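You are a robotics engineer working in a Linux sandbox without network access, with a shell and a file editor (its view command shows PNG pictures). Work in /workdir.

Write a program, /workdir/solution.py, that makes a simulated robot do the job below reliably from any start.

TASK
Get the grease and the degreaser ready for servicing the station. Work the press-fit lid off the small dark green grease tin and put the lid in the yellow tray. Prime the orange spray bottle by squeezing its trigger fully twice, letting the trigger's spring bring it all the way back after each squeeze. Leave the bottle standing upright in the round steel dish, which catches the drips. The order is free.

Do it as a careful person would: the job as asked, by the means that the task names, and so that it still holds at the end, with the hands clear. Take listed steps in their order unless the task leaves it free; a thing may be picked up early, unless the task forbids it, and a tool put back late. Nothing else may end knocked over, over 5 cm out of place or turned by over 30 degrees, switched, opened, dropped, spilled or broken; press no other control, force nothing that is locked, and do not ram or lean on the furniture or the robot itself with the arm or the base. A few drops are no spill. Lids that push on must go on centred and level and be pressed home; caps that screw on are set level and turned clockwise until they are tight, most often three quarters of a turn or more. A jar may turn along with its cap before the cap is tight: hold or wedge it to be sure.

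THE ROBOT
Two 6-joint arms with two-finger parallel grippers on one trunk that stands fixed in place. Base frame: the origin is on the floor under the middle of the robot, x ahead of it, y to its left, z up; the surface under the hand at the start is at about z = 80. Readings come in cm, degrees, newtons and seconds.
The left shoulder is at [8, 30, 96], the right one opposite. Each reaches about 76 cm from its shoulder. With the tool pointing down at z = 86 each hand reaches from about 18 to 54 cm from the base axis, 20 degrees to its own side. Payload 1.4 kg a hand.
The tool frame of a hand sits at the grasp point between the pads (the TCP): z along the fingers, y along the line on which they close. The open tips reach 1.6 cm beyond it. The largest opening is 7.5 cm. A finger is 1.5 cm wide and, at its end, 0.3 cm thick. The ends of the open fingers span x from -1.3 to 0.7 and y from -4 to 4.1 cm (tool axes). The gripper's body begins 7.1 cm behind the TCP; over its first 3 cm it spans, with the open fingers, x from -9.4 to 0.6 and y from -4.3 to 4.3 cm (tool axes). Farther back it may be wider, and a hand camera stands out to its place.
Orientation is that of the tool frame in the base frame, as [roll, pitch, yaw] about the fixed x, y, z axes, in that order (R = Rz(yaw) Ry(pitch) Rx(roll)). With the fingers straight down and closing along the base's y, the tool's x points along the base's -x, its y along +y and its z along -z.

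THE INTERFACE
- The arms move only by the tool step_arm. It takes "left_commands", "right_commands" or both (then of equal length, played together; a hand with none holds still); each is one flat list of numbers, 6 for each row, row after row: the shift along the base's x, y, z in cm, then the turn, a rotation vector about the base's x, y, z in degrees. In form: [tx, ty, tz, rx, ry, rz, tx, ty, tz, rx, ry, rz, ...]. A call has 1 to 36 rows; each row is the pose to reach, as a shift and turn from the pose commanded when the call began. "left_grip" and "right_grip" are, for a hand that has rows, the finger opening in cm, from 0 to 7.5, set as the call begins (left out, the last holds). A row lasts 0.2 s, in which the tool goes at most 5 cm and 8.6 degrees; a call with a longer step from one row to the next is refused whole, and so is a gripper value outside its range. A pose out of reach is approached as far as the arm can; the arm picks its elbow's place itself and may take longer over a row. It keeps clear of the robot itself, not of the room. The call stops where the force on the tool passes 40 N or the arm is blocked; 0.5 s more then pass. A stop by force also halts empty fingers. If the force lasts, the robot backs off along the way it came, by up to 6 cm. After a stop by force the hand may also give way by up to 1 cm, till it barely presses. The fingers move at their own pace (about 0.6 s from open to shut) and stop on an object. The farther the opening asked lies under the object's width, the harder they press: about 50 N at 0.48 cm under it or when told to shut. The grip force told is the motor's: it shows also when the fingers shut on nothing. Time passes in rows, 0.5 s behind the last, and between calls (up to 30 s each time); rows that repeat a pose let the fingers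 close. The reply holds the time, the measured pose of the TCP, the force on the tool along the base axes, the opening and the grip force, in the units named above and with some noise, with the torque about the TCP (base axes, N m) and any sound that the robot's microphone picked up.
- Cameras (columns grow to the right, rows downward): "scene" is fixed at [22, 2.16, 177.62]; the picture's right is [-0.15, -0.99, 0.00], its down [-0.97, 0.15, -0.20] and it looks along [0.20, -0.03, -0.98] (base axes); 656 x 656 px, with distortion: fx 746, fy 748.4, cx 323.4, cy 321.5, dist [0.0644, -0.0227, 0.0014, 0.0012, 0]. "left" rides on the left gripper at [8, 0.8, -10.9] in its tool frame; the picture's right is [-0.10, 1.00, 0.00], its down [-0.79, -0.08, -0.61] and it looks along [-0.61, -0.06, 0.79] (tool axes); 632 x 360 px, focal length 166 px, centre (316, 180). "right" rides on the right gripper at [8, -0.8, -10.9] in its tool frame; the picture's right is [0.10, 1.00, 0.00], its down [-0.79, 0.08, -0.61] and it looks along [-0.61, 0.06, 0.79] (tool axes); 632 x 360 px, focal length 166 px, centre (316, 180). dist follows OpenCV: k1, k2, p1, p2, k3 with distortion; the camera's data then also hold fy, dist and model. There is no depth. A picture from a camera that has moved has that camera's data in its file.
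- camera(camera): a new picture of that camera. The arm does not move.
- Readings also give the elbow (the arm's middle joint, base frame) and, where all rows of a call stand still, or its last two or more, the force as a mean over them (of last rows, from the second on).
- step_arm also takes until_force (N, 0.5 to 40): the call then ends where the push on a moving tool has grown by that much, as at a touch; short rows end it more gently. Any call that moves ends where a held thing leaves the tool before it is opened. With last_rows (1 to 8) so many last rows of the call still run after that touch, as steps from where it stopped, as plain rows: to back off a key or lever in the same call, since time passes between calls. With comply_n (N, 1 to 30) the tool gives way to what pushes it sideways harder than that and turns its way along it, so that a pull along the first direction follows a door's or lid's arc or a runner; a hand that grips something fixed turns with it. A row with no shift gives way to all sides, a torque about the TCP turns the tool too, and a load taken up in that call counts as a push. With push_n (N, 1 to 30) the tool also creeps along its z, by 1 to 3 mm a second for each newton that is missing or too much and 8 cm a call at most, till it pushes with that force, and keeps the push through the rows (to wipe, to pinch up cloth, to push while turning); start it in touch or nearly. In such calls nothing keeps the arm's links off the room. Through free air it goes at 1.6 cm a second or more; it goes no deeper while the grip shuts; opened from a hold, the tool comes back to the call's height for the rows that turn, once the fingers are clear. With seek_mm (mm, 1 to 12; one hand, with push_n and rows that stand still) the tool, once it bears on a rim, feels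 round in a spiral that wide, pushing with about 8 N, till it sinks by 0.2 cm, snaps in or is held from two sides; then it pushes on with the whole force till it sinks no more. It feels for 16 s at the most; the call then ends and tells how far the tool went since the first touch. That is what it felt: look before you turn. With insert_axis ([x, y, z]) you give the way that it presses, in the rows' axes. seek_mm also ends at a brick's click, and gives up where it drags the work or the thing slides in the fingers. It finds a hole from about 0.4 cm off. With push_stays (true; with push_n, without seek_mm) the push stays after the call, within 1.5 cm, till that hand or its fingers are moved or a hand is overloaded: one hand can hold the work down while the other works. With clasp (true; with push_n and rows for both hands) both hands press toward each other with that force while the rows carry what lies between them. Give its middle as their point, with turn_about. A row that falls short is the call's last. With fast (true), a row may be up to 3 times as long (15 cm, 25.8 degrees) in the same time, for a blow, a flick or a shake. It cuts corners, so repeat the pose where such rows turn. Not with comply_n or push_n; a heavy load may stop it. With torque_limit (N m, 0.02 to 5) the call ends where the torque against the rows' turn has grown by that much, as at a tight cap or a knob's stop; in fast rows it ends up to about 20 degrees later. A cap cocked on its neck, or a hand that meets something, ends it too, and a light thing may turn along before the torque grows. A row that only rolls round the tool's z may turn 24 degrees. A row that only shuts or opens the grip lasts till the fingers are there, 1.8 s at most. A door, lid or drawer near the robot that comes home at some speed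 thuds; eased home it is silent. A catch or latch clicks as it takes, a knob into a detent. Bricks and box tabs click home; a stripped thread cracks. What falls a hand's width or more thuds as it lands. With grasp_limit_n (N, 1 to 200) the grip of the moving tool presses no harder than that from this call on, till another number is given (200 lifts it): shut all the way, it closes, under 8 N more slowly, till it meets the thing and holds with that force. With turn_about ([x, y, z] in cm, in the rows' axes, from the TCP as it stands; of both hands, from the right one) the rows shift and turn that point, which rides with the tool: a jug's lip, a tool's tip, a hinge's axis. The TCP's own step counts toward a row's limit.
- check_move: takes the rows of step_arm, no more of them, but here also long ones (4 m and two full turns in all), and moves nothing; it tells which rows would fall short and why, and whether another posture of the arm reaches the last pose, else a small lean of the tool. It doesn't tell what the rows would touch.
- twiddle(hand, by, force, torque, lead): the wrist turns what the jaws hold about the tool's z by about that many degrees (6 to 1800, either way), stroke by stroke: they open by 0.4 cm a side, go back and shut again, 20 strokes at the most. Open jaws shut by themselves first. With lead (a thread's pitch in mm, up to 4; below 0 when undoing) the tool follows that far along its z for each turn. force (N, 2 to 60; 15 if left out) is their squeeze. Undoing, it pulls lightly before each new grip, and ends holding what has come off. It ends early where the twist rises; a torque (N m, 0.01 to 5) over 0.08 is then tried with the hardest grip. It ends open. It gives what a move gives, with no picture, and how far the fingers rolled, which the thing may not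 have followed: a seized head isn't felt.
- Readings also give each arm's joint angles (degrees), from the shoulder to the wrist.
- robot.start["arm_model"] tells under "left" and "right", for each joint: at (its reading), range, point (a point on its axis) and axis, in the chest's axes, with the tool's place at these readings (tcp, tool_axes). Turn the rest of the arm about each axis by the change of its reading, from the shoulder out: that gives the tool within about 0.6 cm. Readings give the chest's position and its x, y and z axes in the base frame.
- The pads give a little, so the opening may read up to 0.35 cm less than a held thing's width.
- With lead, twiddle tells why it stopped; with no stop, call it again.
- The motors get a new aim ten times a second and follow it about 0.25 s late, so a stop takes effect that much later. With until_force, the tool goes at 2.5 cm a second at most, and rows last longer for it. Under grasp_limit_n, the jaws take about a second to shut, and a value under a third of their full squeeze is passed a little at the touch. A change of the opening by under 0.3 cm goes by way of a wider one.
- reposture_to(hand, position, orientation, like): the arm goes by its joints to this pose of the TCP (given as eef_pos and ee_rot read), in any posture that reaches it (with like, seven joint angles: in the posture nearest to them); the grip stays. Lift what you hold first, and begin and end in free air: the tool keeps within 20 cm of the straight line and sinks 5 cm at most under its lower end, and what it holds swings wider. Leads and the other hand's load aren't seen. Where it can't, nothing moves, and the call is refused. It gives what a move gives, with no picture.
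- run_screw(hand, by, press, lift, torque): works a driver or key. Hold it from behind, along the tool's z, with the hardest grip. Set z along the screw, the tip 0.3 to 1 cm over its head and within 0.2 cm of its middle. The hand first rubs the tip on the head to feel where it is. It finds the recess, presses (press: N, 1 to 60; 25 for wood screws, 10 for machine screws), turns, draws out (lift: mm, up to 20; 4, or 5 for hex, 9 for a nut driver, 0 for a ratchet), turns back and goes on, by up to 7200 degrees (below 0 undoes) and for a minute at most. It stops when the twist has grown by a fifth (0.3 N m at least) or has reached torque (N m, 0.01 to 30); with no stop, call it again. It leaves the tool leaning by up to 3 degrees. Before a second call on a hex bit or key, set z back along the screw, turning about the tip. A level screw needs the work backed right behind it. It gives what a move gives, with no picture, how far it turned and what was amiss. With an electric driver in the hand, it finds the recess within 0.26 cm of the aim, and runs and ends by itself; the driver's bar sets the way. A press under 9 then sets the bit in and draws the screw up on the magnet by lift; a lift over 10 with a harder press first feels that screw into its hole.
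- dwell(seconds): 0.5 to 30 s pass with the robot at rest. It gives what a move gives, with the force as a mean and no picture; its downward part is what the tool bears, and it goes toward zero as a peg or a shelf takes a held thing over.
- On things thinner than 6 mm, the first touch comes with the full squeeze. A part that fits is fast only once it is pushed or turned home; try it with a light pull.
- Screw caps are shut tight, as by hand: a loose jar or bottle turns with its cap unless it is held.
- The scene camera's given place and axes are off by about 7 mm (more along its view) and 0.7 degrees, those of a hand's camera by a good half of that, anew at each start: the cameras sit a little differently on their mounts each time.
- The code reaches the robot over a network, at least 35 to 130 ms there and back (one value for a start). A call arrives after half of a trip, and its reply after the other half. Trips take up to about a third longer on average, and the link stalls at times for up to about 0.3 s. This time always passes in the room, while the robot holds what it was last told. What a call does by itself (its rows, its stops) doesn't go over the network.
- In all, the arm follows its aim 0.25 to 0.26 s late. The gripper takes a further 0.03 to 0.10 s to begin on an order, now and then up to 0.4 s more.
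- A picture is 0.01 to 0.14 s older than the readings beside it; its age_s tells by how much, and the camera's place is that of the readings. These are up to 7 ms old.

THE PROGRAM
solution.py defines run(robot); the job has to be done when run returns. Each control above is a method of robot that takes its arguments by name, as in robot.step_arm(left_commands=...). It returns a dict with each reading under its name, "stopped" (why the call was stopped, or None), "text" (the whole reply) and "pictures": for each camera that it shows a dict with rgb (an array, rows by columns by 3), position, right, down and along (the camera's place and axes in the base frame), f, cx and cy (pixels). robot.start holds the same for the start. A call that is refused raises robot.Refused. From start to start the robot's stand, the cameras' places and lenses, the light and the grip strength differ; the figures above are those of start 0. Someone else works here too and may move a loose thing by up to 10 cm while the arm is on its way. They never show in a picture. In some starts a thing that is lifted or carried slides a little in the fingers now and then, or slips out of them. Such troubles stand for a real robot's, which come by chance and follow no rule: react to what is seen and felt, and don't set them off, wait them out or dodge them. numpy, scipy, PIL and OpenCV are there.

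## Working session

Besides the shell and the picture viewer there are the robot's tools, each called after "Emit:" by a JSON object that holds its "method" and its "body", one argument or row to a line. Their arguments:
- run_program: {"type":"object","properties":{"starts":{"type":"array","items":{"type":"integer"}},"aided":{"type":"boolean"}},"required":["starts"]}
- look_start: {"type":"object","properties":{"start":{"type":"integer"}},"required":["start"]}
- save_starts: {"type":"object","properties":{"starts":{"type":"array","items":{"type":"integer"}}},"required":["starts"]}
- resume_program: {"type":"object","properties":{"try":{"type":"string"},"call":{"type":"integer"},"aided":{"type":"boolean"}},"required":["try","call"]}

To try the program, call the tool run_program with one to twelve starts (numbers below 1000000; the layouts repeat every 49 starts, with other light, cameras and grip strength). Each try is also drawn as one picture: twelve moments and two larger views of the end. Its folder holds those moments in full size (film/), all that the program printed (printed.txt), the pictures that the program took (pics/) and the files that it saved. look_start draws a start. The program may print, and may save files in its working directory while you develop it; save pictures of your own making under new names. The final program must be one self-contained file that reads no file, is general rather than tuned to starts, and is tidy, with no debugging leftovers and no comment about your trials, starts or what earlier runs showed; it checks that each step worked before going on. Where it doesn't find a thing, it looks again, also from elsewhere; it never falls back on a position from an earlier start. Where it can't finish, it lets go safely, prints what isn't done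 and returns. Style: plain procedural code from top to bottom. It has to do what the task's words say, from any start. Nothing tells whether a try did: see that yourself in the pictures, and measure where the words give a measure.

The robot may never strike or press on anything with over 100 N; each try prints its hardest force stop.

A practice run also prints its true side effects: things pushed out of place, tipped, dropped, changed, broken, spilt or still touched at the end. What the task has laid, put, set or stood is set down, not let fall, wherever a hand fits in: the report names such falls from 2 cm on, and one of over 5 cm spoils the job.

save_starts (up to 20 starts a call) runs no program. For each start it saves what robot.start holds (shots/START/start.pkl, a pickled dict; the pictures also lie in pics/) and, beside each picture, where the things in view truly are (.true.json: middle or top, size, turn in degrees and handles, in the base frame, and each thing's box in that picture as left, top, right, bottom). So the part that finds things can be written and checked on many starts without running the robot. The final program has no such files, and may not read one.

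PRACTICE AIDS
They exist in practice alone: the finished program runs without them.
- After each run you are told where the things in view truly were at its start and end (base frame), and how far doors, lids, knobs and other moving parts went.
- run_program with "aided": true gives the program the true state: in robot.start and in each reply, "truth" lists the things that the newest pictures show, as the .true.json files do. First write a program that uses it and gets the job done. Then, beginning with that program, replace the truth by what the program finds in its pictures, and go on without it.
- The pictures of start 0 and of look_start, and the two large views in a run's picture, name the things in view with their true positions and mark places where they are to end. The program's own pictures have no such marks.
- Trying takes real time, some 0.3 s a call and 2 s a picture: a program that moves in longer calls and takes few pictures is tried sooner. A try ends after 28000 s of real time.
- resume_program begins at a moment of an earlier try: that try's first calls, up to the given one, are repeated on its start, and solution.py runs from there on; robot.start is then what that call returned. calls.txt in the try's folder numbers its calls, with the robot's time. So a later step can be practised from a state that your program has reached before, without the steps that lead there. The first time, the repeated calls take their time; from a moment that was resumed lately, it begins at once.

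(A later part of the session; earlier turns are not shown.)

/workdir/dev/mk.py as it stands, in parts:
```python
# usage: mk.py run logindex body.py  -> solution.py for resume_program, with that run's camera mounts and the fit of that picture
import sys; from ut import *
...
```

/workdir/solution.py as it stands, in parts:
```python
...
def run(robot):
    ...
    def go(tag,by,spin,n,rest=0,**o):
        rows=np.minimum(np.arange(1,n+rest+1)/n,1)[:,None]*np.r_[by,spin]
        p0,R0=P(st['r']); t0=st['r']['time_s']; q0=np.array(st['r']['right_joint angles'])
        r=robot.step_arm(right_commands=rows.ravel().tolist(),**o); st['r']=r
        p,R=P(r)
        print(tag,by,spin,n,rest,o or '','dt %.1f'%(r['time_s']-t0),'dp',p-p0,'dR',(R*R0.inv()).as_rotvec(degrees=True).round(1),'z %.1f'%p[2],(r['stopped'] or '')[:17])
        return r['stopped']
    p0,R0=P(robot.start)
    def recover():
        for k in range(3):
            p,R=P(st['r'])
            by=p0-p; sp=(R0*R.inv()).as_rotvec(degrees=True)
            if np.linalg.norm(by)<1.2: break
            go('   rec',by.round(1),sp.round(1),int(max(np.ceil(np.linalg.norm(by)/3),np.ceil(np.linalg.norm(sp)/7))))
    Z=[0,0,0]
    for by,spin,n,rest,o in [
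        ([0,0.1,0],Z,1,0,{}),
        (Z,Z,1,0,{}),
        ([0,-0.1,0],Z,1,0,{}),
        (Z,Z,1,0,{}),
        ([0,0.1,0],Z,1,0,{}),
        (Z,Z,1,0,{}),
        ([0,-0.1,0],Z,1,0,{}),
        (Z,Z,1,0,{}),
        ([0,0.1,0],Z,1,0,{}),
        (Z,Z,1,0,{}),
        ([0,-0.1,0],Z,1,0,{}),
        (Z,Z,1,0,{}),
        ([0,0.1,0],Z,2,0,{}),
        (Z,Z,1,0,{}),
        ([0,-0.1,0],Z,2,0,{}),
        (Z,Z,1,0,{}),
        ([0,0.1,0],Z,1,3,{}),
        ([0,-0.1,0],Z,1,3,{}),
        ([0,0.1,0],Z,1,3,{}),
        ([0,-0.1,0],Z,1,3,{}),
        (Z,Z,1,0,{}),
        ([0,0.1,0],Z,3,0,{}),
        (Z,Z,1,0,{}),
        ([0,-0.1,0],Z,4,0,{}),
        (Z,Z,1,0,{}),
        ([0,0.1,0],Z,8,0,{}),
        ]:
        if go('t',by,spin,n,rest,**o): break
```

Emit:
{"method": "resume_program", "body": {
  "try": "024_start18",
  "call": 36
}}

```text
start 18: the program ran to its end; ended at 74 s after 26 calls; force stops 0; side effects: cleaner is still touched; picture: runs/029_start18/film.png
truly, at the start (base frame, cm): grease tin middle [48.2, 9.0, 82.5], turned -90.0 degrees; degreaser bottle trigger middle [45.2, -1.1, 98.0], turned to -0.0 degrees (shut 0.0, open 20.0); degreaser bottle middle [45.2, -4.2, 91.2], turned -90.0 degrees; parts dish top [48.0, -21.0, 81.4], turned -90.0 degrees; reject tray middle [46.0, 23.0, 80.6], turned -90.0 degrees; steel parts dish middle [48.0, -21.0, 82.1], turned -90.0 degrees; grease tin lid middle [48.2, 9.0, 84.8], turned -90.0 degrees; spare end cap middle [66.5, 28.7, 80.7], turned -90.0 degrees; wide-bore cylinder body middle [66.6, 35.5, 81.5], turned 82.0 degrees; spare end cap middle [66.5, 23.7, 80.7], turned -90.0 degrees; wide-bore cylinder body middle [66.4, 40.4, 81.5], turned -136.0 degrees; wide-bore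 cylinder body middle [66.5, 45.7, 81.5], turned 46.0 degrees; upper coils middle [71.5, 29.9, 81.7], slid to 0.0 (shut 0.0, open 0.8); upper coils middle [71.5, 27.5, 81.7], slid to 0.0 (shut 0.0, open 0.8); coil spring middle [71.5, 29.9, 80.9], turned 153.0 degrees; coil spring middle [71.5, 27.5, 80.9], turned -12.0 degrees
truly, at the end (base frame, cm): grease tin middle [48.2, 9.0, 82.5], turned -90.0 degrees; degreaser bottle trigger middle [48.9, -17.7, 104.6], turned to -0.0 degrees (shut 0.0, open 20.0); degreaser bottle middle [48.5, -19.9, 97.5], turned -90.0 degrees; parts dish top [48.0, -21.0, 81.4], turned -90.0 degrees; steel parts dish middle [48.0, -21.0, 82.1], turned -90.0 degrees; reject tray middle [46.0, 23.0, 80.6], turned -90.0 degrees; grease tin lid middle [48.2, 9.0, 84.8], turned -90.0 degrees; red disc part middle [81.0, -20.5, 83.9], turned -90.0 degrees; wide-bore cylinder body middle [66.6, 35.5, 81.5], turned 82.0 degrees; wide-bore cylinder body middle [66.4, 40.4, 81.5], turned -136.0 degrees; spare end cap middle [66.5, 28.7, 80.7], turned -90.0 degrees; spare end cap middle [66.5, 23.7, 80.7], turned -90.0 degrees; wide-bore cylinder body middle [66.5, 45.7, 81.5], turned 46.0 degrees; spring feeder slide middle [82.0, -37.4, 82.6], slid to 0.0 (shut 0.0, open 6.6); wide-bore cylinder body middle [66.5, 50.3, 81.5], turned -99.0 degrees; narrow-bore cylinder body middle [71.6, 35.3, 81.5], turned -42.0 degrees
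truly, parts that move: degreaser bottle trigger turns from 0 (shut) to 20 (open) degrees: -0 at the start, -0 to -0 on the way, -0 at the end; upper coils slides from 0 (shut) to 8 (open) mm: 0 at the start, 0 to 0 on the way, 0 at the end; spring feeder slide slides from 0 (shut) to 66 (open) mm: 0 at the start, 0 to 0 on the way, 0 at the end
t [0, 0.1, 0] [0, 0, 0] 1 0  dt 0.9 dp [-0.01  0.03  0.  ] dR [0. 0. 0.] z 104.6 
t [0, 0, 0] [0, 0, 0] 1 0  dt 0.8 dp [ 0.    0.   -0.01] dR [0. 0. 0.] z 104.6 
t [0, -0.1, 0] [0, 0, 0] 1 0  dt 0.9 dp [-0.01 -0.03  0.04] dR [-0.  -0.   0.1] z 104.7 
t [0, 0, 0] [0, 0, 0] 1 0  dt 0.8 dp [-0.01 -0.01  0.  ] dR [0. 0. 0.] z 104.7 
t [0, 0.1, 0] [0, 0, 0] 1 0  dt 0.9 dp [0.   0.05 0.04] dR [-0. -0. -0.] z 104.7 
t [0, 0, 0] [0, 0, 0] 1 0  dt 0.9 dp [-0.01  0.    0.  ] dR [ 0.  -0.   0.1] z 104.7 
t [0, -0.1, 0] [0, 0, 0] 1 0  dt 0.8 dp [-0.03 -0.04 -0.07] dR [ 0.   0.1 -0.1] z 104.6 
t [0, 0, 0] [0, 0, 0] 1 0  dt 0.9 dp [-0.01  0.   -0.01] dR [0. 0. 0.] z 104.6 
t [0, 0.1, 0] [0, 0, 0] 1 0  dt 0.9 dp [ 0.01 -0.02 -0.01] dR [ 0.   0.  -0.1] z 104.6 
t [0, 0, 0] [0, 0, 0] 1 0  dt 0.8 dp [0. 0. 0.] dR [0.  0.  0.1] z 104.6 
t [0, -0.1, 0] [0, 0, 0] 1 0  dt 0.9 dp [-0.03 -0.01  0.02] dR [-0. -0. -0.] z 104.6 
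t [0, 0, 0] [0, 0, 0] 1 0  dt 0.8 dp [ 0.   -0.01  0.  ] dR [0. 0. 0.] z 104.6 
t [0, 0.1, 0] [0, 0, 0] 2 0  dt 1.1 dp [-0.01 -0.01  0.03] dR [-0.  -0.  -0.1] z 104.7 
t [0, 0, 0] [0, 0, 0] 1 0  dt 0.8 dp [ 0.    0.   -0.01] dR [0.  0.  0.1] z 104.7 
t [0, -0.1, 0] [0, 0, 0] 2 0  dt 1.1 dp [ 0.    0.   -0.02] dR [ 0.   0.  -0.1] z 104.6 
t [0, 0, 0] [0, 0, 0] 1 0  dt 0.9 dp [0. 0. 0.] dR [0. 0. 0.] z 104.6 
t [0, 0.1, 0] [0, 0, 0] 1 3  dt 1.4 dp [-0.01  0.    0.01] dR [-0.   0.   0.1] z 104.7 
t [0, -0.1, 0] [0, 0, 0] 1 3  dt 1.5 dp [ 0.03 -0.07 -0.01] dR [0.1 0.  0. ] z 104.6 
t [0, 0.1, 0] [0, 0, 0] 1 3  dt 1.4 dp [-0.02  0.06  0.  ] dR [-0.   0.   0.1] z 104.6 
t [0, -0.1, 0] [0, 0, 0] 1 3  dt 1.5 dp [ 0.01 -0.06 -0.01] dR [ 0.   0.  -0.1] z 104.6 
t [0, 0, 0] [0, 0, 0] 1 0  dt 0.8 dp [ 0.    0.   -0.01] dR [0. 0. 0.] z 104.6 
t [0, 0.1, 0] [0, 0, 0] 3 0  dt 1.3 dp [-0.05  0.06  0.03] dR [-0.  -0.   0.1] z 104.7 
t [0, 0, 0] [0, 0, 0] 1 0  dt 0.9 dp [-0.01  0.    0.  ] dR [0. 0. 0.] z 104.7 
t [0, -0.1, 0] [0, 0, 0] 4 0  dt 1.4 dp [ 0.02 -0.05 -0.03] dR [ 0.   0.  -0.1] z 104.6 
t [0, 0, 0] [0, 0, 0] 1 0  dt 0.9 dp [ 0.    0.   -0.01] dR [-0.  -0.   0.1] z 104.6 
t [0, 0.1, 0] [0, 0, 0] 8 0  dt 2.2 dp [-0.04  0.09 -0.02] dR [0.  0.1 0. ] z 104.6
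```

```bash
cd /workdir; python - <<'E'
s=open('solution.py').read()
a=s.index('    for by,spin,n,rest,o in [')
s=s[:a]+'''    for by,spin,n,rest,o in [
        ([0,0.1,0],Z,1,2,{}),
        ([0,-0.1,0],Z,1,2,{}),
        ([0,0.1,0],Z,1,2,{}),
        ([0,-0.1,0],Z,1,2,{}),
        ([0,0,0.3],Z,1,2,{}),
        ([0,0,-0.3],Z,1,2,{}),
        ([0,0,0.3],Z,1,2,{}),
        ([0,0,-0.3],Z,1,2,{}),
        ([0,0,0.6],Z,2,2,{}),
        ([0,0,-0.6],Z,2,2,{}),
        ([0,0,0.6],Z,2,2,{}),
        ([0,0,-0.6],Z,2,2,{}),
        ([0,0,3],Z,3,2,{}),
        ([0,0,-3],Z,3,2,{}),
        ([0,0,2.4],Z,3,2,{}),
        ([0,0,-2.4],Z,3,2,{}),
        ([0,0,2],Z,4,2,{}),
        ([0,0,-2],Z,4,2,{}),
        ([0,0,1.5],Z,3,2,{}),
        ([0,0,-1.5],Z,3,2,{}),
        ([0,0,0.9],Z,3,2,{}),
        ([0,0,-0.9],Z,3,2,{}),
        ([0,0,1.2],Z,4,2,{}),
        ([0,0,-1.2],Z,4,2,{}),
        ([0,0,0.6],Z,3,2,{}),
        ([0,0,-0.6],Z,3,2,{}),
        ([0,0,0.6],Z,6,2,{}),
        ([0,0,-0.6],Z,6,2,{}),
        ]:
        if go('t',by,spin,n,rest,**o): break
'''
open('solution.py','w').write(s)
E
```

```text
(no output)
```

Emit:
{"method": "resume_program", "body": {
  "try": "024_start18",
  "call": 36
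}}

```text
start 18: the program ran to its end; ended at 55 s after 6 calls; force stops 0; side effects: cleaner is still touched; picture: runs/030_start18/film.png
truly, at the start (base frame, cm): grease tin middle [48.2, 9.0, 82.5], turned -90.0 degrees; degreaser bottle trigger middle [45.2, -1.1, 98.0], turned to -0.0 degrees (shut 0.0, open 20.0); degreaser bottle middle [45.2, -4.2, 91.2], turned -90.0 degrees; parts dish top [48.0, -21.0, 81.4], turned -90.0 degrees; reject tray middle [46.0, 23.0, 80.6], turned -90.0 degrees; steel parts dish middle [48.0, -21.0, 82.1], turned -90.0 degrees; grease tin lid middle [48.2, 9.0, 84.8], turned -90.0 degrees; spare end cap middle [66.5, 28.7, 80.7], turned -90.0 degrees; wide-bore cylinder body middle [66.6, 35.5, 81.5], turned 82.0 degrees; spare end cap middle [66.5, 23.7, 80.7], turned -90.0 degrees; wide-bore cylinder body middle [66.4, 40.4, 81.5], turned -136.0 degrees; wide-bore cylinder body middle [66.5, 45.7, 81.5], turned 46.0 degrees; upper coils middle [71.5, 29.9, 81.7], slid to 0.0 (shut 0.0, open 0.8); upper coils middle [71.5, 27.5, 81.7], slid to 0.0 (shut 0.0, open 0.8); coil spring middle [71.5, 29.9, 80.9], turned 153.0 degrees; coil spring middle [71.5, 27.5, 80.9], turned -12.0 degrees
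truly, at the end (base frame, cm): grease tin middle [48.2, 9.0, 82.5], turned -90.0 degrees; degreaser bottle trigger middle [48.0, -17.8, 100.0], turned to -0.0 degrees (shut 0.0, open 20.0); degreaser bottle middle [46.5, -20.4, 93.2], turned -91.0 degrees; parts dish top [48.0, -21.0, 81.4], turned -90.0 degrees; steel parts dish middle [48.0, -21.0, 82.1], turned -90.0 degrees; reject tray middle [46.0, 23.0, 80.6], turned -90.0 degrees; grease tin lid middle [48.2, 9.0, 84.8], turned -90.0 degrees; red disc part middle [81.0, -20.5, 83.9], turned -90.0 degrees; wide-bore cylinder body middle [66.6, 35.5, 81.5], turned 82.0 degrees; wide-bore cylinder body middle [66.4, 40.4, 81.5], turned -136.0 degrees; spare end cap middle [66.5, 28.7, 80.7], turned -90.0 degrees; spring feeder slide middle [82.0, -37.4, 82.6], slid to 0.0 (shut 0.0, open 6.6); spare end cap middle [66.5, 23.7, 80.7], turned -90.0 degrees; wide-bore cylinder body middle [66.5, 45.7, 81.5], turned 46.0 degrees; wide-bore cylinder body middle [66.5, 50.3, 81.5], turned -99.0 degrees; narrow-bore cylinder body middle [71.6, 35.3, 81.5], turned -42.0 degrees
truly, parts that move: degreaser bottle trigger turns from 0 (shut) to 20 (open) degrees: -0 at the start, -0 to -0 on the way, -0 at the end; upper coils slides from 0 (shut) to 8 (open) mm: 0 at the start, 0 to 0 on the way, 0 at the end; spring feeder slide slides from 0 (shut) to 66 (open) mm: 0 at the start, 0 to 0 on the way, 0 at the end
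t [0, 0.1, 0] [0, 0, 0] 1 2  dt 1.3 dp [-0.01  0.03 -0.01] dR [0. 0. 0.] z 104.6 
t [0, -0.1, 0] [0, 0, 0] 1 2  dt 1.2 dp [-0.01 -0.03  0.04] dR [-0. -0. -0.] z 104.7 
t [0, 0.1, 0] [0, 0, 0] 1 2  dt 1.3 dp [-0.12  0.01  0.08] dR [ 0.1 -0.1  0.1] z 104.8 
t [0, -0.1, 0] [0, 0, 0] 1 2  dt 1.3 dp [ 0.   -0.02  0.  ] dR [0. 0. 0.] z 104.8 
t [0, 0, 0.3] [0, 0, 0] 1 2  dt 1.2 dp [-0.06 -0.03 -0.16] dR [-0.2  0.5 -0. ] z 104.6 
t [0, 0, -0.3] [0, 0, 0] 1 2  dt 1.8 dp [-0.96 -0.31 -4.48] dR [-2.8  8.7  0.1] z 100.1 stopped in row 3
```

```bash
cd /workdir; tail -22 runs/025_start11/calls.txt; python - <<'E'
s=open('solution.py').read()
a=s.index('    for by,spin,n,rest,o in [')
s=s[:a]+'''    for by,spin,n,rest,o in [
        (Z,Z,6,0,{}),
        ([0,0.1,0],Z,8,0,{}),
        (Z,Z,1,0,{}),
        ([0,0.3,0],Z,1,0,{}),
        (Z,Z,1,0,{}),
        ([0,-0.3,0],Z,1,0,{}),
        (Z,Z,1,0,{}),
        ([0,0,0.3],Z,1,0,{}),
        (Z,Z,1,0,{}),
        ([0,0,-0.3],Z,1,0,{}),
        (Z,Z,1,0,{}),
        ([0,0,0.6],Z,1,0,{}),
        (Z,Z,1,0,{}),
        ([0,0,-0.6],Z,1,0,{}),
        (Z,Z,1,0,{}),
        ([0,0,0.6],Z,2,0,{}),
        (Z,Z,1,0,{}),
        ([0,0,-0.6],Z,2,0,{}),
        (Z,Z,1,0,{}),
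        ([0,0,2.4],Z,3,0,{}),
        (Z,Z,1,0,{}),
        ([0,0,-2.4],Z,3,0,{}),
        (Z,Z,1,0,{}),
        ([0,0,2],Z,4,0,{}),
        (Z,Z,1,0,{}),
        ([0,0,-2],Z,4,0,{}),
        (Z,Z,1,0,{}),
        ([0,0,0.9],Z,3,0,{}),
        (Z,Z,1,0,{}),
        ([0,0,-0.9],Z,3,0,{}),
        (Z,Z,1,0,{}),
        ([0,0,0.6],Z,6,0,{}),
        (Z,Z,1,0,{}),
        ([0,0,-0.6],Z,6,0,{}),
        ]:
        if go('t',by,spin,n,rest,**o): break
'''
open('solution.py','w').write(s)
E
```

```text
21 24.8 s camera
22 26.8 s step_arm
23 27.5 s step_arm
24 28.3 s step_arm
25 29.0 s step_arm
26 29.1 s camera
27 32.1 s step_arm
28 32.1 s camera
29 33.3 s step_arm
30 34.7 s step_arm
31 36.6 s step_arm
32 37.6 s step_arm
33 37.6 s camera
34 41.5 s step_arm
35 42.7 s step_arm
36 43.4 s step_arm
37 43.5 s camera
38 45.8 s step_arm
39 45.8 s camera
40 48.1 s step_arm
41 49.4 s step_arm
42 49.5 s camera
```

Emit:
{"method": "resume_program", "body": {
  "try": "025_start11",
  "call": 33
}}

```text
start 11: the program ran to its end; ended at 70 s after 34 calls; force stops 0; side effects: cleaner is still touched; picture: runs/031_start11/film.png
truly, at the start (base frame, cm): grease tin middle [53.2, 9.0, 82.5], turned -90.0 degrees; degreaser bottle trigger middle [50.2, -1.1, 98.0], turned to -0.0 degrees (shut 0.0, open 20.0); degreaser bottle middle [50.2, -4.2, 91.2], turned -90.0 degrees; parts dish top [53.0, -21.0, 81.4], turned -90.0 degrees; reject tray middle [51.0, 23.0, 80.6], turned -90.0 degrees; steel parts dish middle [53.0, -21.0, 82.1], turned -90.0 degrees; grease tin lid middle [53.2, 9.0, 84.8], turned -90.0 degrees; spare end cap middle [71.5, 28.7, 80.7], turned -90.0 degrees; wide-bore cylinder body middle [71.6, 35.5, 81.5], turned 82.0 degrees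; spare end cap middle [71.5, 23.7, 80.7], turned -90.0 degrees; wide-bore cylinder body middle [71.4, 40.4, 81.5], turned -136.0 degrees; wide-bore cylinder body middle [71.5, 45.7, 81.5], turned 46.0 degrees; upper coils middle [76.5, 29.9, 81.7], slid to 0.0 (shut 0.0, open 0.8); upper coils middle [76.5, 27.5, 81.7], slid to 0.0 (shut 0.0, open 0.8); coil spring middle [76.5, 29.9, 80.9], turned 153.0 degrees; coil spring middle [76.5, 27.5, 80.9], turned -12.0 degrees
truly, at the end (base frame, cm): grease tin middle [53.2, 9.0, 82.5], turned -90.0 degrees; degreaser bottle trigger middle [50.4, -0.7, 105.8], turned to -0.0 degrees (shut 0.0, open 20.0); degreaser bottle middle [50.5, -3.7, 99.0], turned -87.0 degrees; parts dish top [53.0, -21.0, 81.4], turned -90.0 degrees; grease tin lid middle [53.2, 9.0, 84.8], turned -90.0 degrees; steel parts dish middle [53.0, -21.0, 82.1], turned -90.0 degrees; reject tray middle [51.0, 23.0, 80.6], turned -90.0 degrees; spare end cap middle [71.5, 23.7, 80.7], turned -90.0 degrees; upper coils middle [76.2, 22.5, 81.7], slid to 0.0 (shut 0.0, open 0.8); red disc part middle [86.0, -20.5, 83.9], turned -90.0 degrees; coil spring middle [76.2, 22.5, 80.9], turned 76.0 degrees; wide-bore cylinder body middle [71.6, 35.5, 81.5], turned 82.0 degrees; wide-bore cylinder body middle [71.4, 40.4, 81.5], turned -136.0 degrees; spare end cap middle [71.5, 28.7, 80.7], turned -90.0 degrees
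truly, parts that move: degreaser bottle trigger turns from 0 (shut) to 20 (open) degrees: -0 at the start, -0 to -0 on the way, -0 at the end; upper coils slides from 0 (shut) to 8 (open) mm: 0 at the start, 0 to 0 on the way, 0 at the end
 0, 0] 1 0  dt 0.7 dp [0.   0.   0.01] dR [-0.  -0.   0.1] z 103.1 
t [0, -0.3, 0] [0, 0, 0] 1 0  dt 0.8 dp [ 0.04 -0.07  0.06] dR [ 0.1 -0.  -0.1] z 103.1 
t [0, 0, 0] [0, 0, 0] 1 0  dt 0.7 dp [0.01 0.   0.  ] dR [0. 0. 0.] z 103.1 
t [0, 0, 0.3] [0, 0, 0] 1 0  dt 0.8 dp [0.02 0.04 0.18] dR [ 0.1 -0.1 -0. ] z 103.3 
t [0, 0, 0] [0, 0, 0] 1 0  dt 0.7 dp [0. 0. 0.] dR [-0.  -0.   0.1] z 103.3 
t [0, 0, -0.3] [0, 0, 0] 1 0  dt 0.8 dp [ 0.01 -0.01 -0.01] dR [-0.  -0.  -0.1] z 103.3 
t [0, 0, 0] [0, 0, 0] 1 0  dt 0.7 dp [0.   0.   0.01] dR [-0. -0. -0.] z 103.3 
t [0, 0, 0.6] [0, 0, 0] 1 0  dt 0.8 dp [ 0.   -0.11  0.31] dR [-0.1  0.1  0. ] z 103.6 
t [0, 0, 0] [0, 0, 0] 1 0  dt 0.7 dp [0. 0. 0.] dR [-0. -0. -0.] z 103.6 
t [0, 0, -0.6] [0, 0, 0] 1 0  dt 0.8 dp [0.04 0.01 0.09] dR [ 0.3 -0.3 -0. ] z 103.7 
t [0, 0, 0] [0, 0, 0] 1 0  dt 0.7 dp [-0.01  0.    0.01] dR [-0. -0. -0.] z 103.7 
t [0, 0, 0.6] [0, 0, 0] 2 0  dt 1.0 dp [0.   0.   0.04] dR [-0. -0. -0.] z 103.8 
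t [0, 0, 0] [0, 0, 0] 1 0  dt 0.7 dp [ 0.01 -0.01  0.02] dR [-0. -0. -0.] z 103.8 
t [0, 0, -0.6] [0, 0, 0] 2 0  dt 1.0 dp [-0.05  0.13  0.04] dR [ 0.2 -0.2 -0. ] z 103.8 
t [0, 0, 0] [0, 0, 0] 1 0  dt 0.7 dp [ 0.01 -0.05  0.02] dR [ 0.1 -0.  -0.2] z 103.8 
t [0, 0, 2.4] [0, 0, 0] 3 0  dt 1.2 dp [ 0.13 -0.02  1.73] dR [-0.1  0.1 -0.1] z 105.6 
t [0, 0, 0] [0, 0, 0] 1 0  dt 0.7 dp [-0.03  0.05  0.  ] dR [0. 0. 0.] z 105.6 
t [0, 0, -2.4] [0, 0, 0] 3 0  dt 1.2 dp [-0.17 -0.03 -0.75] dR [ 0.8 -0.9  0.1] z 104.8 
t [0, 0, 0] [0, 0, 0] 1 0  dt 0.7 dp [ 0.   -0.01  0.01] dR [0. 0. 0.] z 104.8 
t [0, 0, 2] [0, 0, 0] 4 0  dt 1.4 dp [0.1  0.05 0.04] dR [-1.1  1.2 -0.1] z 104.9 
t [0, 0, 0] [0, 0, 0] 1 0  dt 0.7 dp [-0.02 -0.01  0.08] dR [ 0.1 -0.1 -0. ] z 105.0 
t [0, 0, -2] [0, 0, 0] 4 0  dt 1.4 dp [ 0.01 -0.2  -0.24] dR [ 1.  -1.2 -0.1] z 104.7 
t [0, 0, 0] [0, 0, 0] 1 0  dt 0.7 dp [-0.04  0.07 -0.05] dR [-0.1  0.   0.1] z 104.7 
t [0, 0, 0.9] [0, 0, 0] 3 0  dt 1.2 dp [-0.03  0.03 -0.07] dR [-0.2  0.3  0. ] z 104.6 
t [0, 0, 0] [0, 0, 0] 1 0  dt 0.7 dp [0. 0. 0.] dR [0. 0. 0.] z 104.6 
t [0, 0, -0.9] [0, 0, 0] 3 0  dt 1.2 dp [ 0.03 -0.04  0.06] dR [ 0.2 -0.3 -0. ] z 104.7 
t [0, 0, 0] [0, 0, 0] 1 0  dt 0.7 dp [ 0.    0.   -0.01] dR [0. 0. 0.] z 104.6 
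t [0, 0, 0.6] [0, 0, 0] 6 0  dt 1.8 dp [ 0.    0.   -0.02] dR [-0.1  0.1  0. ] z 104.6 
t [0, 0, 0] [0, 0, 0] 1 0  dt 0.7 dp [0.   0.   0.01] dR [-0. -0. -0.] z 104.6 
t [0, 0, -0.6] [0, 0, 0] 6 0  dt 1.8 dp [-0.02  0.01 -0.01] dR [ 0.1 -0.1 -0. ] z 104.6
```

Emit:
{"method": "resume_program", "body": {
  "try": "024_start18",
  "call": 36
}}

```text
start 18: the program ran to its end; ended at 58 s after 10 calls; force stops 0; side effects: cleaner is still touched; picture: runs/032_start18/film.png
truly, at the start (base frame, cm): grease tin middle [48.2, 9.0, 82.5], turned -90.0 degrees; degreaser bottle trigger middle [45.2, -1.1, 98.0], turned to -0.0 degrees (shut 0.0, open 20.0); degreaser bottle middle [45.2, -4.2, 91.2], turned -90.0 degrees; parts dish top [48.0, -21.0, 81.4], turned -90.0 degrees; reject tray middle [46.0, 23.0, 80.6], turned -90.0 degrees; steel parts dish middle [48.0, -21.0, 82.1], turned -90.0 degrees; grease tin lid middle [48.2, 9.0, 84.8], turned -90.0 degrees; spare end cap middle [66.5, 28.7, 80.7], turned -90.0 degrees; wide-bore cylinder body middle [66.6, 35.5, 81.5], turned 82.0 degrees; spare end cap middle [66.5, 23.7, 80.7], turned -90.0 degrees; wide-bore cylinder body middle [66.4, 40.4, 81.5], turned -136.0 degrees; wide-bore cylinder body middle [66.5, 45.7, 81.5], turned 46.0 degrees; upper coils middle [71.5, 29.9, 81.7], slid to 0.0 (shut 0.0, open 0.8); upper coils middle [71.5, 27.5, 81.7], slid to 0.0 (shut 0.0, open 0.8); coil spring middle [71.5, 29.9, 80.9], turned 153.0 degrees; coil spring middle [71.5, 27.5, 80.9], turned -12.0 degrees
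truly, at the end (base frame, cm): grease tin middle [48.2, 9.0, 82.5], turned -90.0 degrees; degreaser bottle trigger middle [48.1, -17.7, 100.0], turned to -0.0 degrees (shut 0.0, open 20.0); degreaser bottle middle [46.6, -20.3, 93.1], turned -91.0 degrees; parts dish top [48.0, -21.0, 81.4], turned -90.0 degrees; steel parts dish middle [48.0, -21.0, 82.1], turned -90.0 degrees; reject tray middle [46.0, 23.0, 80.6], turned -90.0 degrees; grease tin lid middle [48.2, 9.0, 84.8], turned -90.0 degrees; red disc part middle [81.0, -20.5, 83.9], turned -90.0 degrees; wide-bore cylinder body middle [66.6, 35.5, 81.5], turned 82.0 degrees; wide-bore cylinder body middle [66.4, 40.4, 81.5], turned -136.0 degrees; spare end cap middle [66.5, 28.7, 80.7], turned -90.0 degrees; spring feeder slide middle [82.0, -37.4, 82.6], slid to 0.0 (shut 0.0, open 6.6); spare end cap middle [66.5, 23.7, 80.7], turned -90.0 degrees; wide-bore cylinder body middle [66.5, 45.7, 81.5], turned 46.0 degrees; wide-bore cylinder body middle [66.5, 50.3, 81.5], turned -99.0 degrees; narrow-bore cylinder body middle [71.6, 35.3, 81.5], turned -42.0 degrees
truly, parts that move: degreaser bottle trigger turns from 0 (shut) to 20 (open) degrees: -0 at the start, -0 to -0 on the way, -0 at the end; upper coils slides from 0 (shut) to 8 (open) mm: 0 at the start, 0 to 0 on the way, 0 at the end; spring feeder slide slides from 0 (shut) to 66 (open) mm: 0 at the start, 0 to 0 on the way, 0 at the end
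t [0, 0, 0] [0, 0, 0] 6 0  dt 1.9 dp [-0.01 -0.01 -0.01] dR [0. 0. 0.] z 104.6 
t [0, 0.1, 0] [0, 0, 0] 8 0  dt 2.2 dp [-0.04 -0.01  0.05] dR [-0.  -0.   0.1] z 104.7 
t [0, 0, 0] [0, 0, 0] 1 0  dt 0.9 dp [-0.01  0.   -0.01] dR [ 0.   0.  -0.1] z 104.7 
t [0, 0.3, 0] [0, 0, 0] 1 0  dt 0.8 dp [-0.05  0.19 -0.02] dR [ 0.  -0.   0.2] z 104.7 
t [0, 0, 0] [0, 0, 0] 1 0  dt 0.9 dp [ 0.    0.   -0.01] dR [-0.   0.   0.1] z 104.6 
t [0, -0.3, 0] [0, 0, 0] 1 0  dt 0.8 dp [ 0.02 -0.13 -0.04] dR [0.1 0.1 0. ] z 104.6 
t [0, 0, 0] [0, 0, 0] 1 0  dt 0.9 dp [ 0.   -0.01 -0.01] dR [ 0.   0.  -0.1] z 104.6 
t [0, 0, 0.3] [0, 0, 0] 1 0  dt 0.9 dp [-0.04  0.01 -0.09] dR [0.  0.3 0. ] z 104.5 
t [0, 0, 0] [0, 0, 0] 1 0  dt 0.8 dp [ 0.    0.   -0.02] dR [ 0.   0.  -0.1] z 104.5 
t [0, 0, -0.3] [0, 0, 0] 1 0  dt 1.3 dp [-0.91 -0.26 -4.43] dR [-2.7  8.7  0.1] z 100.0 stopped in row 1
```

```bash
cd /workdir; python - <<'E'
s=open('solution.py').read()
a=s.index('    for by,spin,n,rest,o in [')
s=s[:a]+'''    for by,spin,n,rest,o in [
        ([0,0,2],[0,8,0],3,0,{}),
        ([0,0,0.3],Z,1,0,{}),
        ([0,0,-0.3],Z,1,0,{}),
        ([0,0,-0.3],Z,1,0,{}),
        ([0,0,-0.3],Z,1,0,{}),
        ([0,0,-1],Z,1,0,{}),
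        ([0,0,-1],Z,3,0,{}),
        ([0,0,3],Z,3,0,{}),
        ([0,0,0.5],Z,1,0,{}),
        (Z,[0,-1,0],1,0,{}),
        (Z,[0,-1,0],1,0,{}),
        (Z,[0,-1,0],1,0,{}),
        (Z,[0,-1,0],1,0,{}),
        (Z,[0,-1,0],1,0,{}),
        (Z,[0,-1,0],1,0,{}),
        (Z,[0,-1,0],1,0,{}),
        (Z,[0,-1,0],1,0,{}),
        (Z,[0,-1,0],1,0,{}),
        (Z,[0,-1,0],1,0,{}),
        ]:
        if go('t',by,spin,n,rest,**o): break
'''
open('solution.py','w').write(s)
E
```

```text
(no output)
```

Emit:
{"method": "resume_program", "body": {
  "try": "024_start18",
  "call": 36
}}

```text
start 18: the program ran to its end; ended at 50 s after 3 calls; force stops 0; side effects: cleaner is still touched; picture: runs/033_start18/film.png
truly, at the start (base frame, cm): grease tin middle [48.2, 9.0, 82.5], turned -90.0 degrees; degreaser bottle trigger middle [45.2, -1.1, 98.0], turned to -0.0 degrees (shut 0.0, open 20.0); degreaser bottle middle [45.2, -4.2, 91.2], turned -90.0 degrees; parts dish top [48.0, -21.0, 81.4], turned -90.0 degrees; reject tray middle [46.0, 23.0, 80.6], turned -90.0 degrees; steel parts dish middle [48.0, -21.0, 82.1], turned -90.0 degrees; grease tin lid middle [48.2, 9.0, 84.8], turned -90.0 degrees; spare end cap middle [66.5, 28.7, 80.7], turned -90.0 degrees; wide-bore cylinder body middle [66.6, 35.5, 81.5], turned 82.0 degrees; spare end cap middle [66.5, 23.7, 80.7], turned -90.0 degrees; wide-bore cylinder body middle [66.4, 40.4, 81.5], turned -136.0 degrees; wide-bore cylinder body middle [66.5, 45.7, 81.5], turned 46.0 degrees; upper coils middle [71.5, 29.9, 81.7], slid to 0.0 (shut 0.0, open 0.8); upper coils middle [71.5, 27.5, 81.7], slid to 0.0 (shut 0.0, open 0.8); coil spring middle [71.5, 29.9, 80.9], turned 153.0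 degrees; coil spring middle [71.5, 27.5, 80.9], turned -12.0 degrees
truly, at the end (base frame, cm): grease tin middle [48.2, 9.0, 82.5], turned -90.0 degrees; degreaser bottle trigger middle [47.5, -18.0, 102.1], turned to -0.0 degrees (shut 0.0, open 20.0); degreaser bottle middle [45.1, -20.5, 95.5], turned -92.0 degrees; parts dish top [48.0, -21.0, 81.4], turned -90.0 degrees; steel parts dish middle [48.0, -21.0, 82.1], turned -90.0 degrees; reject tray middle [46.0, 23.0, 80.6], turned -90.0 degrees; grease tin lid middle [48.2, 9.0, 84.8], turned -90.0 degrees; red disc part middle [81.0, -20.5, 83.9], turned -90.0 degrees; wide-bore cylinder body middle [66.6, 35.5, 81.5], turned 82.0 degrees; wide-bore cylinder body middle [66.4, 40.4, 81.5], turned -136.0 degrees; spare end cap middle [66.5, 28.7, 80.7], turned -90.0 degrees; spare end cap middle [66.5, 23.7, 80.7], turned -90.0 degrees; wide-bore cylinder body middle [66.5, 45.7, 81.5], turned 46.0 degrees; spring feeder slide middle [82.0, -37.4, 82.6], slid to 0.0 (shut 0.0, open 6.6); wide-bore cylinder body middle [66.5, 50.3, 81.5], turned -99.0 degrees; narrow-bore cylinder body middle [71.6, 35.3, 81.5], turned -42.0 degrees
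truly, parts that move: degreaser bottle trigger turns from 0 (shut) to 20 (open) degrees: -0 at the start, -0 to -0 on the way, -0 at the end; upper coils slides from 0 (shut) to 8 (open) mm: 0 at the start, 0 to 0 on the way, 0 at the end; spring feeder slide slides from 0 (shut) to 66 (open) mm: 0 at the start, 0 to 0 on the way, 0 at the end
t [0, 0, 2] [0, 8, 0] 3 0  dt 1.3 dp [-0.44 -0.09  1.48] dR [ 0.3  8.1 -0.3] z 106.1 
t [0, 0, 0.3] [0, 0, 0] 1 0  dt 0.9 dp [-0.15 -0.04  0.1 ] dR [-0.   0.2  0. ] z 106.2 
t [0, 0, -0.3] [0, 0, 0] 1 0  dt 1.3 dp [-1.14 -0.29 -4.04] dR [-2.5  8.   0.1] z 102.2 stopped in row 1
```

```bash
cd /workdir; python - <<'E'
s=open('solution.py').read()
a=s.index('    for by,spin,n,rest,o in [')
s=s[:a]+'''    go('up',[0,0,3],Z,3)
    for o in [dict(comply_n=30),dict(until_force=40),dict(fast=True),dict(torque_limit=5),{}]:
        for dz in (0.3,-0.3,0.3,-0.3,-0.3,0.6,-0.3):
            if go('t',[0,0,dz],Z,1,0,**o):
                go('rec',[1,0.3,4.5],[2.8,-8.7,0],3)
                break
'''
s=s.replace("'dt %.1f'%(r['time_s']-t0),","").replace("tag,by,spin,n,rest,o or ''","tag,by,list(o)")
open('solution.py','w').write(s)
E
```

```text
(no output)
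```

Emit:
{"method": "resume_program", "body": {
  "try": "024_start18",
  "call": 36
}}

```text
start 18: the program ran to its end; ended at 76 s after 29 calls; force stops 0; side effects: cleaner is still touched; picture: runs/034_start18/film.png
truly, at the start (base frame, cm): grease tin middle [48.2, 9.0, 82.5], turned -90.0 degrees; degreaser bottle trigger middle [45.2, -1.1, 98.0], turned to -0.0 degrees (shut 0.0, open 20.0); degreaser bottle middle [45.2, -4.2, 91.2], turned -90.0 degrees; parts dish top [48.0, -21.0, 81.4], turned -90.0 degrees; reject tray middle [46.0, 23.0, 80.6], turned -90.0 degrees; steel parts dish middle [48.0, -21.0, 82.1], turned -90.0 degrees; grease tin lid middle [48.2, 9.0, 84.8], turned -90.0 degrees; spare end cap middle [66.5, 28.7, 80.7], turned -90.0 degrees; wide-bore cylinder body middle [66.6, 35.5, 81.5], turned 82.0 degrees; spare end cap middle [66.5, 23.7, 80.7], turned -90.0 degrees; wide-bore cylinder body middle [66.4, 40.4, 81.5], turned -136.0 degrees; wide-bore cylinder body middle [66.5, 45.7, 81.5], turned 46.0 degrees; upper coils middle [71.5, 29.9, 81.7], slid to 0.0 (shut 0.0, open 0.8); upper coils middle [71.5, 27.5, 81.7], slid to 0.0 (shut 0.0, open 0.8); coil spring middle [71.5, 29.9, 80.9], turned 153.0 degrees; coil spring middle [71.5, 27.5, 80.9], turned -12.0 degrees
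truly, at the end (base frame, cm): grease tin middle [48.2, 9.0, 82.5], turned -90.0 degrees; degreaser bottle trigger middle [48.4, -17.8, 99.6], turned to -0.0 degrees (shut 0.0, open 20.0); degreaser bottle middle [46.5, -20.6, 92.9], turned -91.0 degrees; parts dish top [47.8, -21.0, 81.6], turned -90.0 degrees; steel parts dish middle [47.7, -21.0, 82.3], turned -90.0 degrees; reject tray middle [46.0, 23.0, 80.6], turned -90.0 degrees; grease tin lid middle [48.2, 9.0, 84.8], turned -90.0 degrees; red disc part middle [81.0, -20.5, 83.9], turned -90.0 degrees; wide-bore cylinder body middle [66.6, 35.5, 81.5], turned 82.0 degrees; wide-bore cylinder body middle [66.4, 40.4, 81.5], turned -136.0 degrees; spare end cap middle [66.5, 28.7, 80.7], turned -90.0 degrees; spring feeder slide middle [82.0, -37.4, 82.6], slid to 0.0 (shut 0.0, open 6.6); spare end cap middle [66.5, 23.7, 80.7], turned -90.0 degrees; wide-bore cylinder body middle [66.5, 45.7, 81.5], turned 46.0 degrees; wide-bore cylinder body middle [66.5, 50.3, 81.5], turned -99.0 degrees; narrow-bore cylinder body middle [71.6, 35.3, 81.5], turned -42.0 degrees
truly, parts that move: degreaser bottle trigger turns from 0 (shut) to 20 (open) degrees: -0 at the start, -0 to -0 on the way, -0 at the end; upper coils slides from 0 (shut) to 8 (open) mm: 0 at the start, 0 to 0 on the way, 0 at the end; spring feeder slide slides from 0 (shut) to 66 (open) mm: 0 at the start, 0 to 0 on the way, 0 at the end
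up [0, 0, 3] [] dp [-0.15 -0.06  2.24] dR [0.1 0.8 0.1] z 106.9 
t [0, 0, 0.3] ['comply_n'] dp [0.04 0.01 0.11] dR [-0.1  0.2  0. ] z 107.0 
t [0, 0, -0.3] ['comply_n'] dp [-0.9  -0.23 -4.51] dR [-2.7  8.7  0.1] z 102.5 stopped in row 1 
rec [1, 0.3, 4.5] [] dp [ 0.1   0.12 -1.33] dR [-0.6  1.8  0.2] z 101.2 stopped in row 3 
t [0, 0, 0.3] ['until_force'] dp [0.   0.01 0.04] dR [0. 0. 0.] z 101.2 
t [0, 0, -0.3] ['until_force'] dp [0. 0. 0.] dR [-0.  -0.1 -0.1] z 101.2 
t [0, 0, 0.3] ['until_force'] dp [0.01 0.05 0.02] dR [ 0.  -0.   0.1] z 101.2 
t [0, 0, -0.3] ['until_force'] dp [-0.31 -0.19 -1.45] dR [-0.9  2.7 -0.1] z 99.8 stopped in row 1 
rec [1, 0.3, 4.5] [] dp [0.42 0.05 1.08] dR [ 0.6 -2.5 -0. ] z 100.8 
t [0, 0, 0.3] ['fast'] dp [-0.04  0.04 -0.08] dR [0.  0.2 0. ] z 100.8 
t [0, 0, -0.3] ['fast'] dp [-0.01  0.01 -0.02] dR [0. 0. 0.] z 100.7 
t [0, 0, 0.3] ['fast'] dp [ 0.   -0.04 -0.02] dR [-0.   0.1  0. ] z 100.7 
t [0, 0, -0.3] ['fast'] dp [ 0.   -0.02 -0.01] dR [ 0. -0. -0.] z 100.7 
t [0, 0, -0.3] ['fast'] dp [-0.26 -0.04 -0.97] dR [-0.7  1.7 -0.1] z 99.7 stopped in row 1 
rec [1, 0.3, 4.5] [] dp [ 0.12 -0.1   0.  ] dR [ 0.1 -0.5  0.1] z 99.7 stopped in row 3 
t [0, 0, 0.3] ['torque_limit'] dp [0.   0.05 0.04] dR [ 0.  -0.   0.1] z 99.8 
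t [0, 0, -0.3] ['torque_limit'] dp [-0.04  0.03 -0.02] dR [-0.   0.  -0.1] z 99.8 
t [0, 0, 0.3] ['torque_limit'] dp [ 0.01 -0.03  0.03] dR [0. 0. 0.] z 99.8 
t [0, 0, -0.3] ['torque_limit'] dp [ 0.04  0.03 -0.09] dR [ 0.  -0.   0.1] z 99.7 
t [0, 0, -0.3] ['torque_limit'] dp [ 0.1  -0.06 -0.06] dR [ 0.1 -0.2 -0.1] z 99.6 
t [0, 0, 0.6] ['torque_limit'] dp [0.01 0.01 0.04] dR [-0.   0.1  0. ] z 99.7 
t [0, 0, -0.3] ['torque_limit'] dp [-0.01 -0.02 -0.05] dR [-0.  0.  0.] z 99.6 
t [0, 0, 0.3] [] dp [0.   0.04 0.04] dR [ 0.  -0.   0.1] z 99.7 
t [0, 0, -0.3] [] dp [ 0.    0.   -0.04] dR [-0.   0.  -0.1] z 99.6 
t [0, 0, 0.3] [] dp [ 0.01 -0.03  0.04] dR [0. 0. 0.] z 99.7 
t [0, 0, -0.3] [] dp [-0.05  0.13 -0.04] dR [ 0.  -0.   0.2] z 99.6 
t [0, 0, -0.3] [] dp [ 0.   -0.06  0.  ] dR [ 0. -0. -0.] z 99.6 
t [0, 0, 0.6] [] dp [0.01 0.03 0.05] dR [0. 0. 0.] z 99.7 
t [0, 0, -0.3] [] dp [-0.01  0.02 -0.03] dR [0. 0. 0.] z 99.7
```

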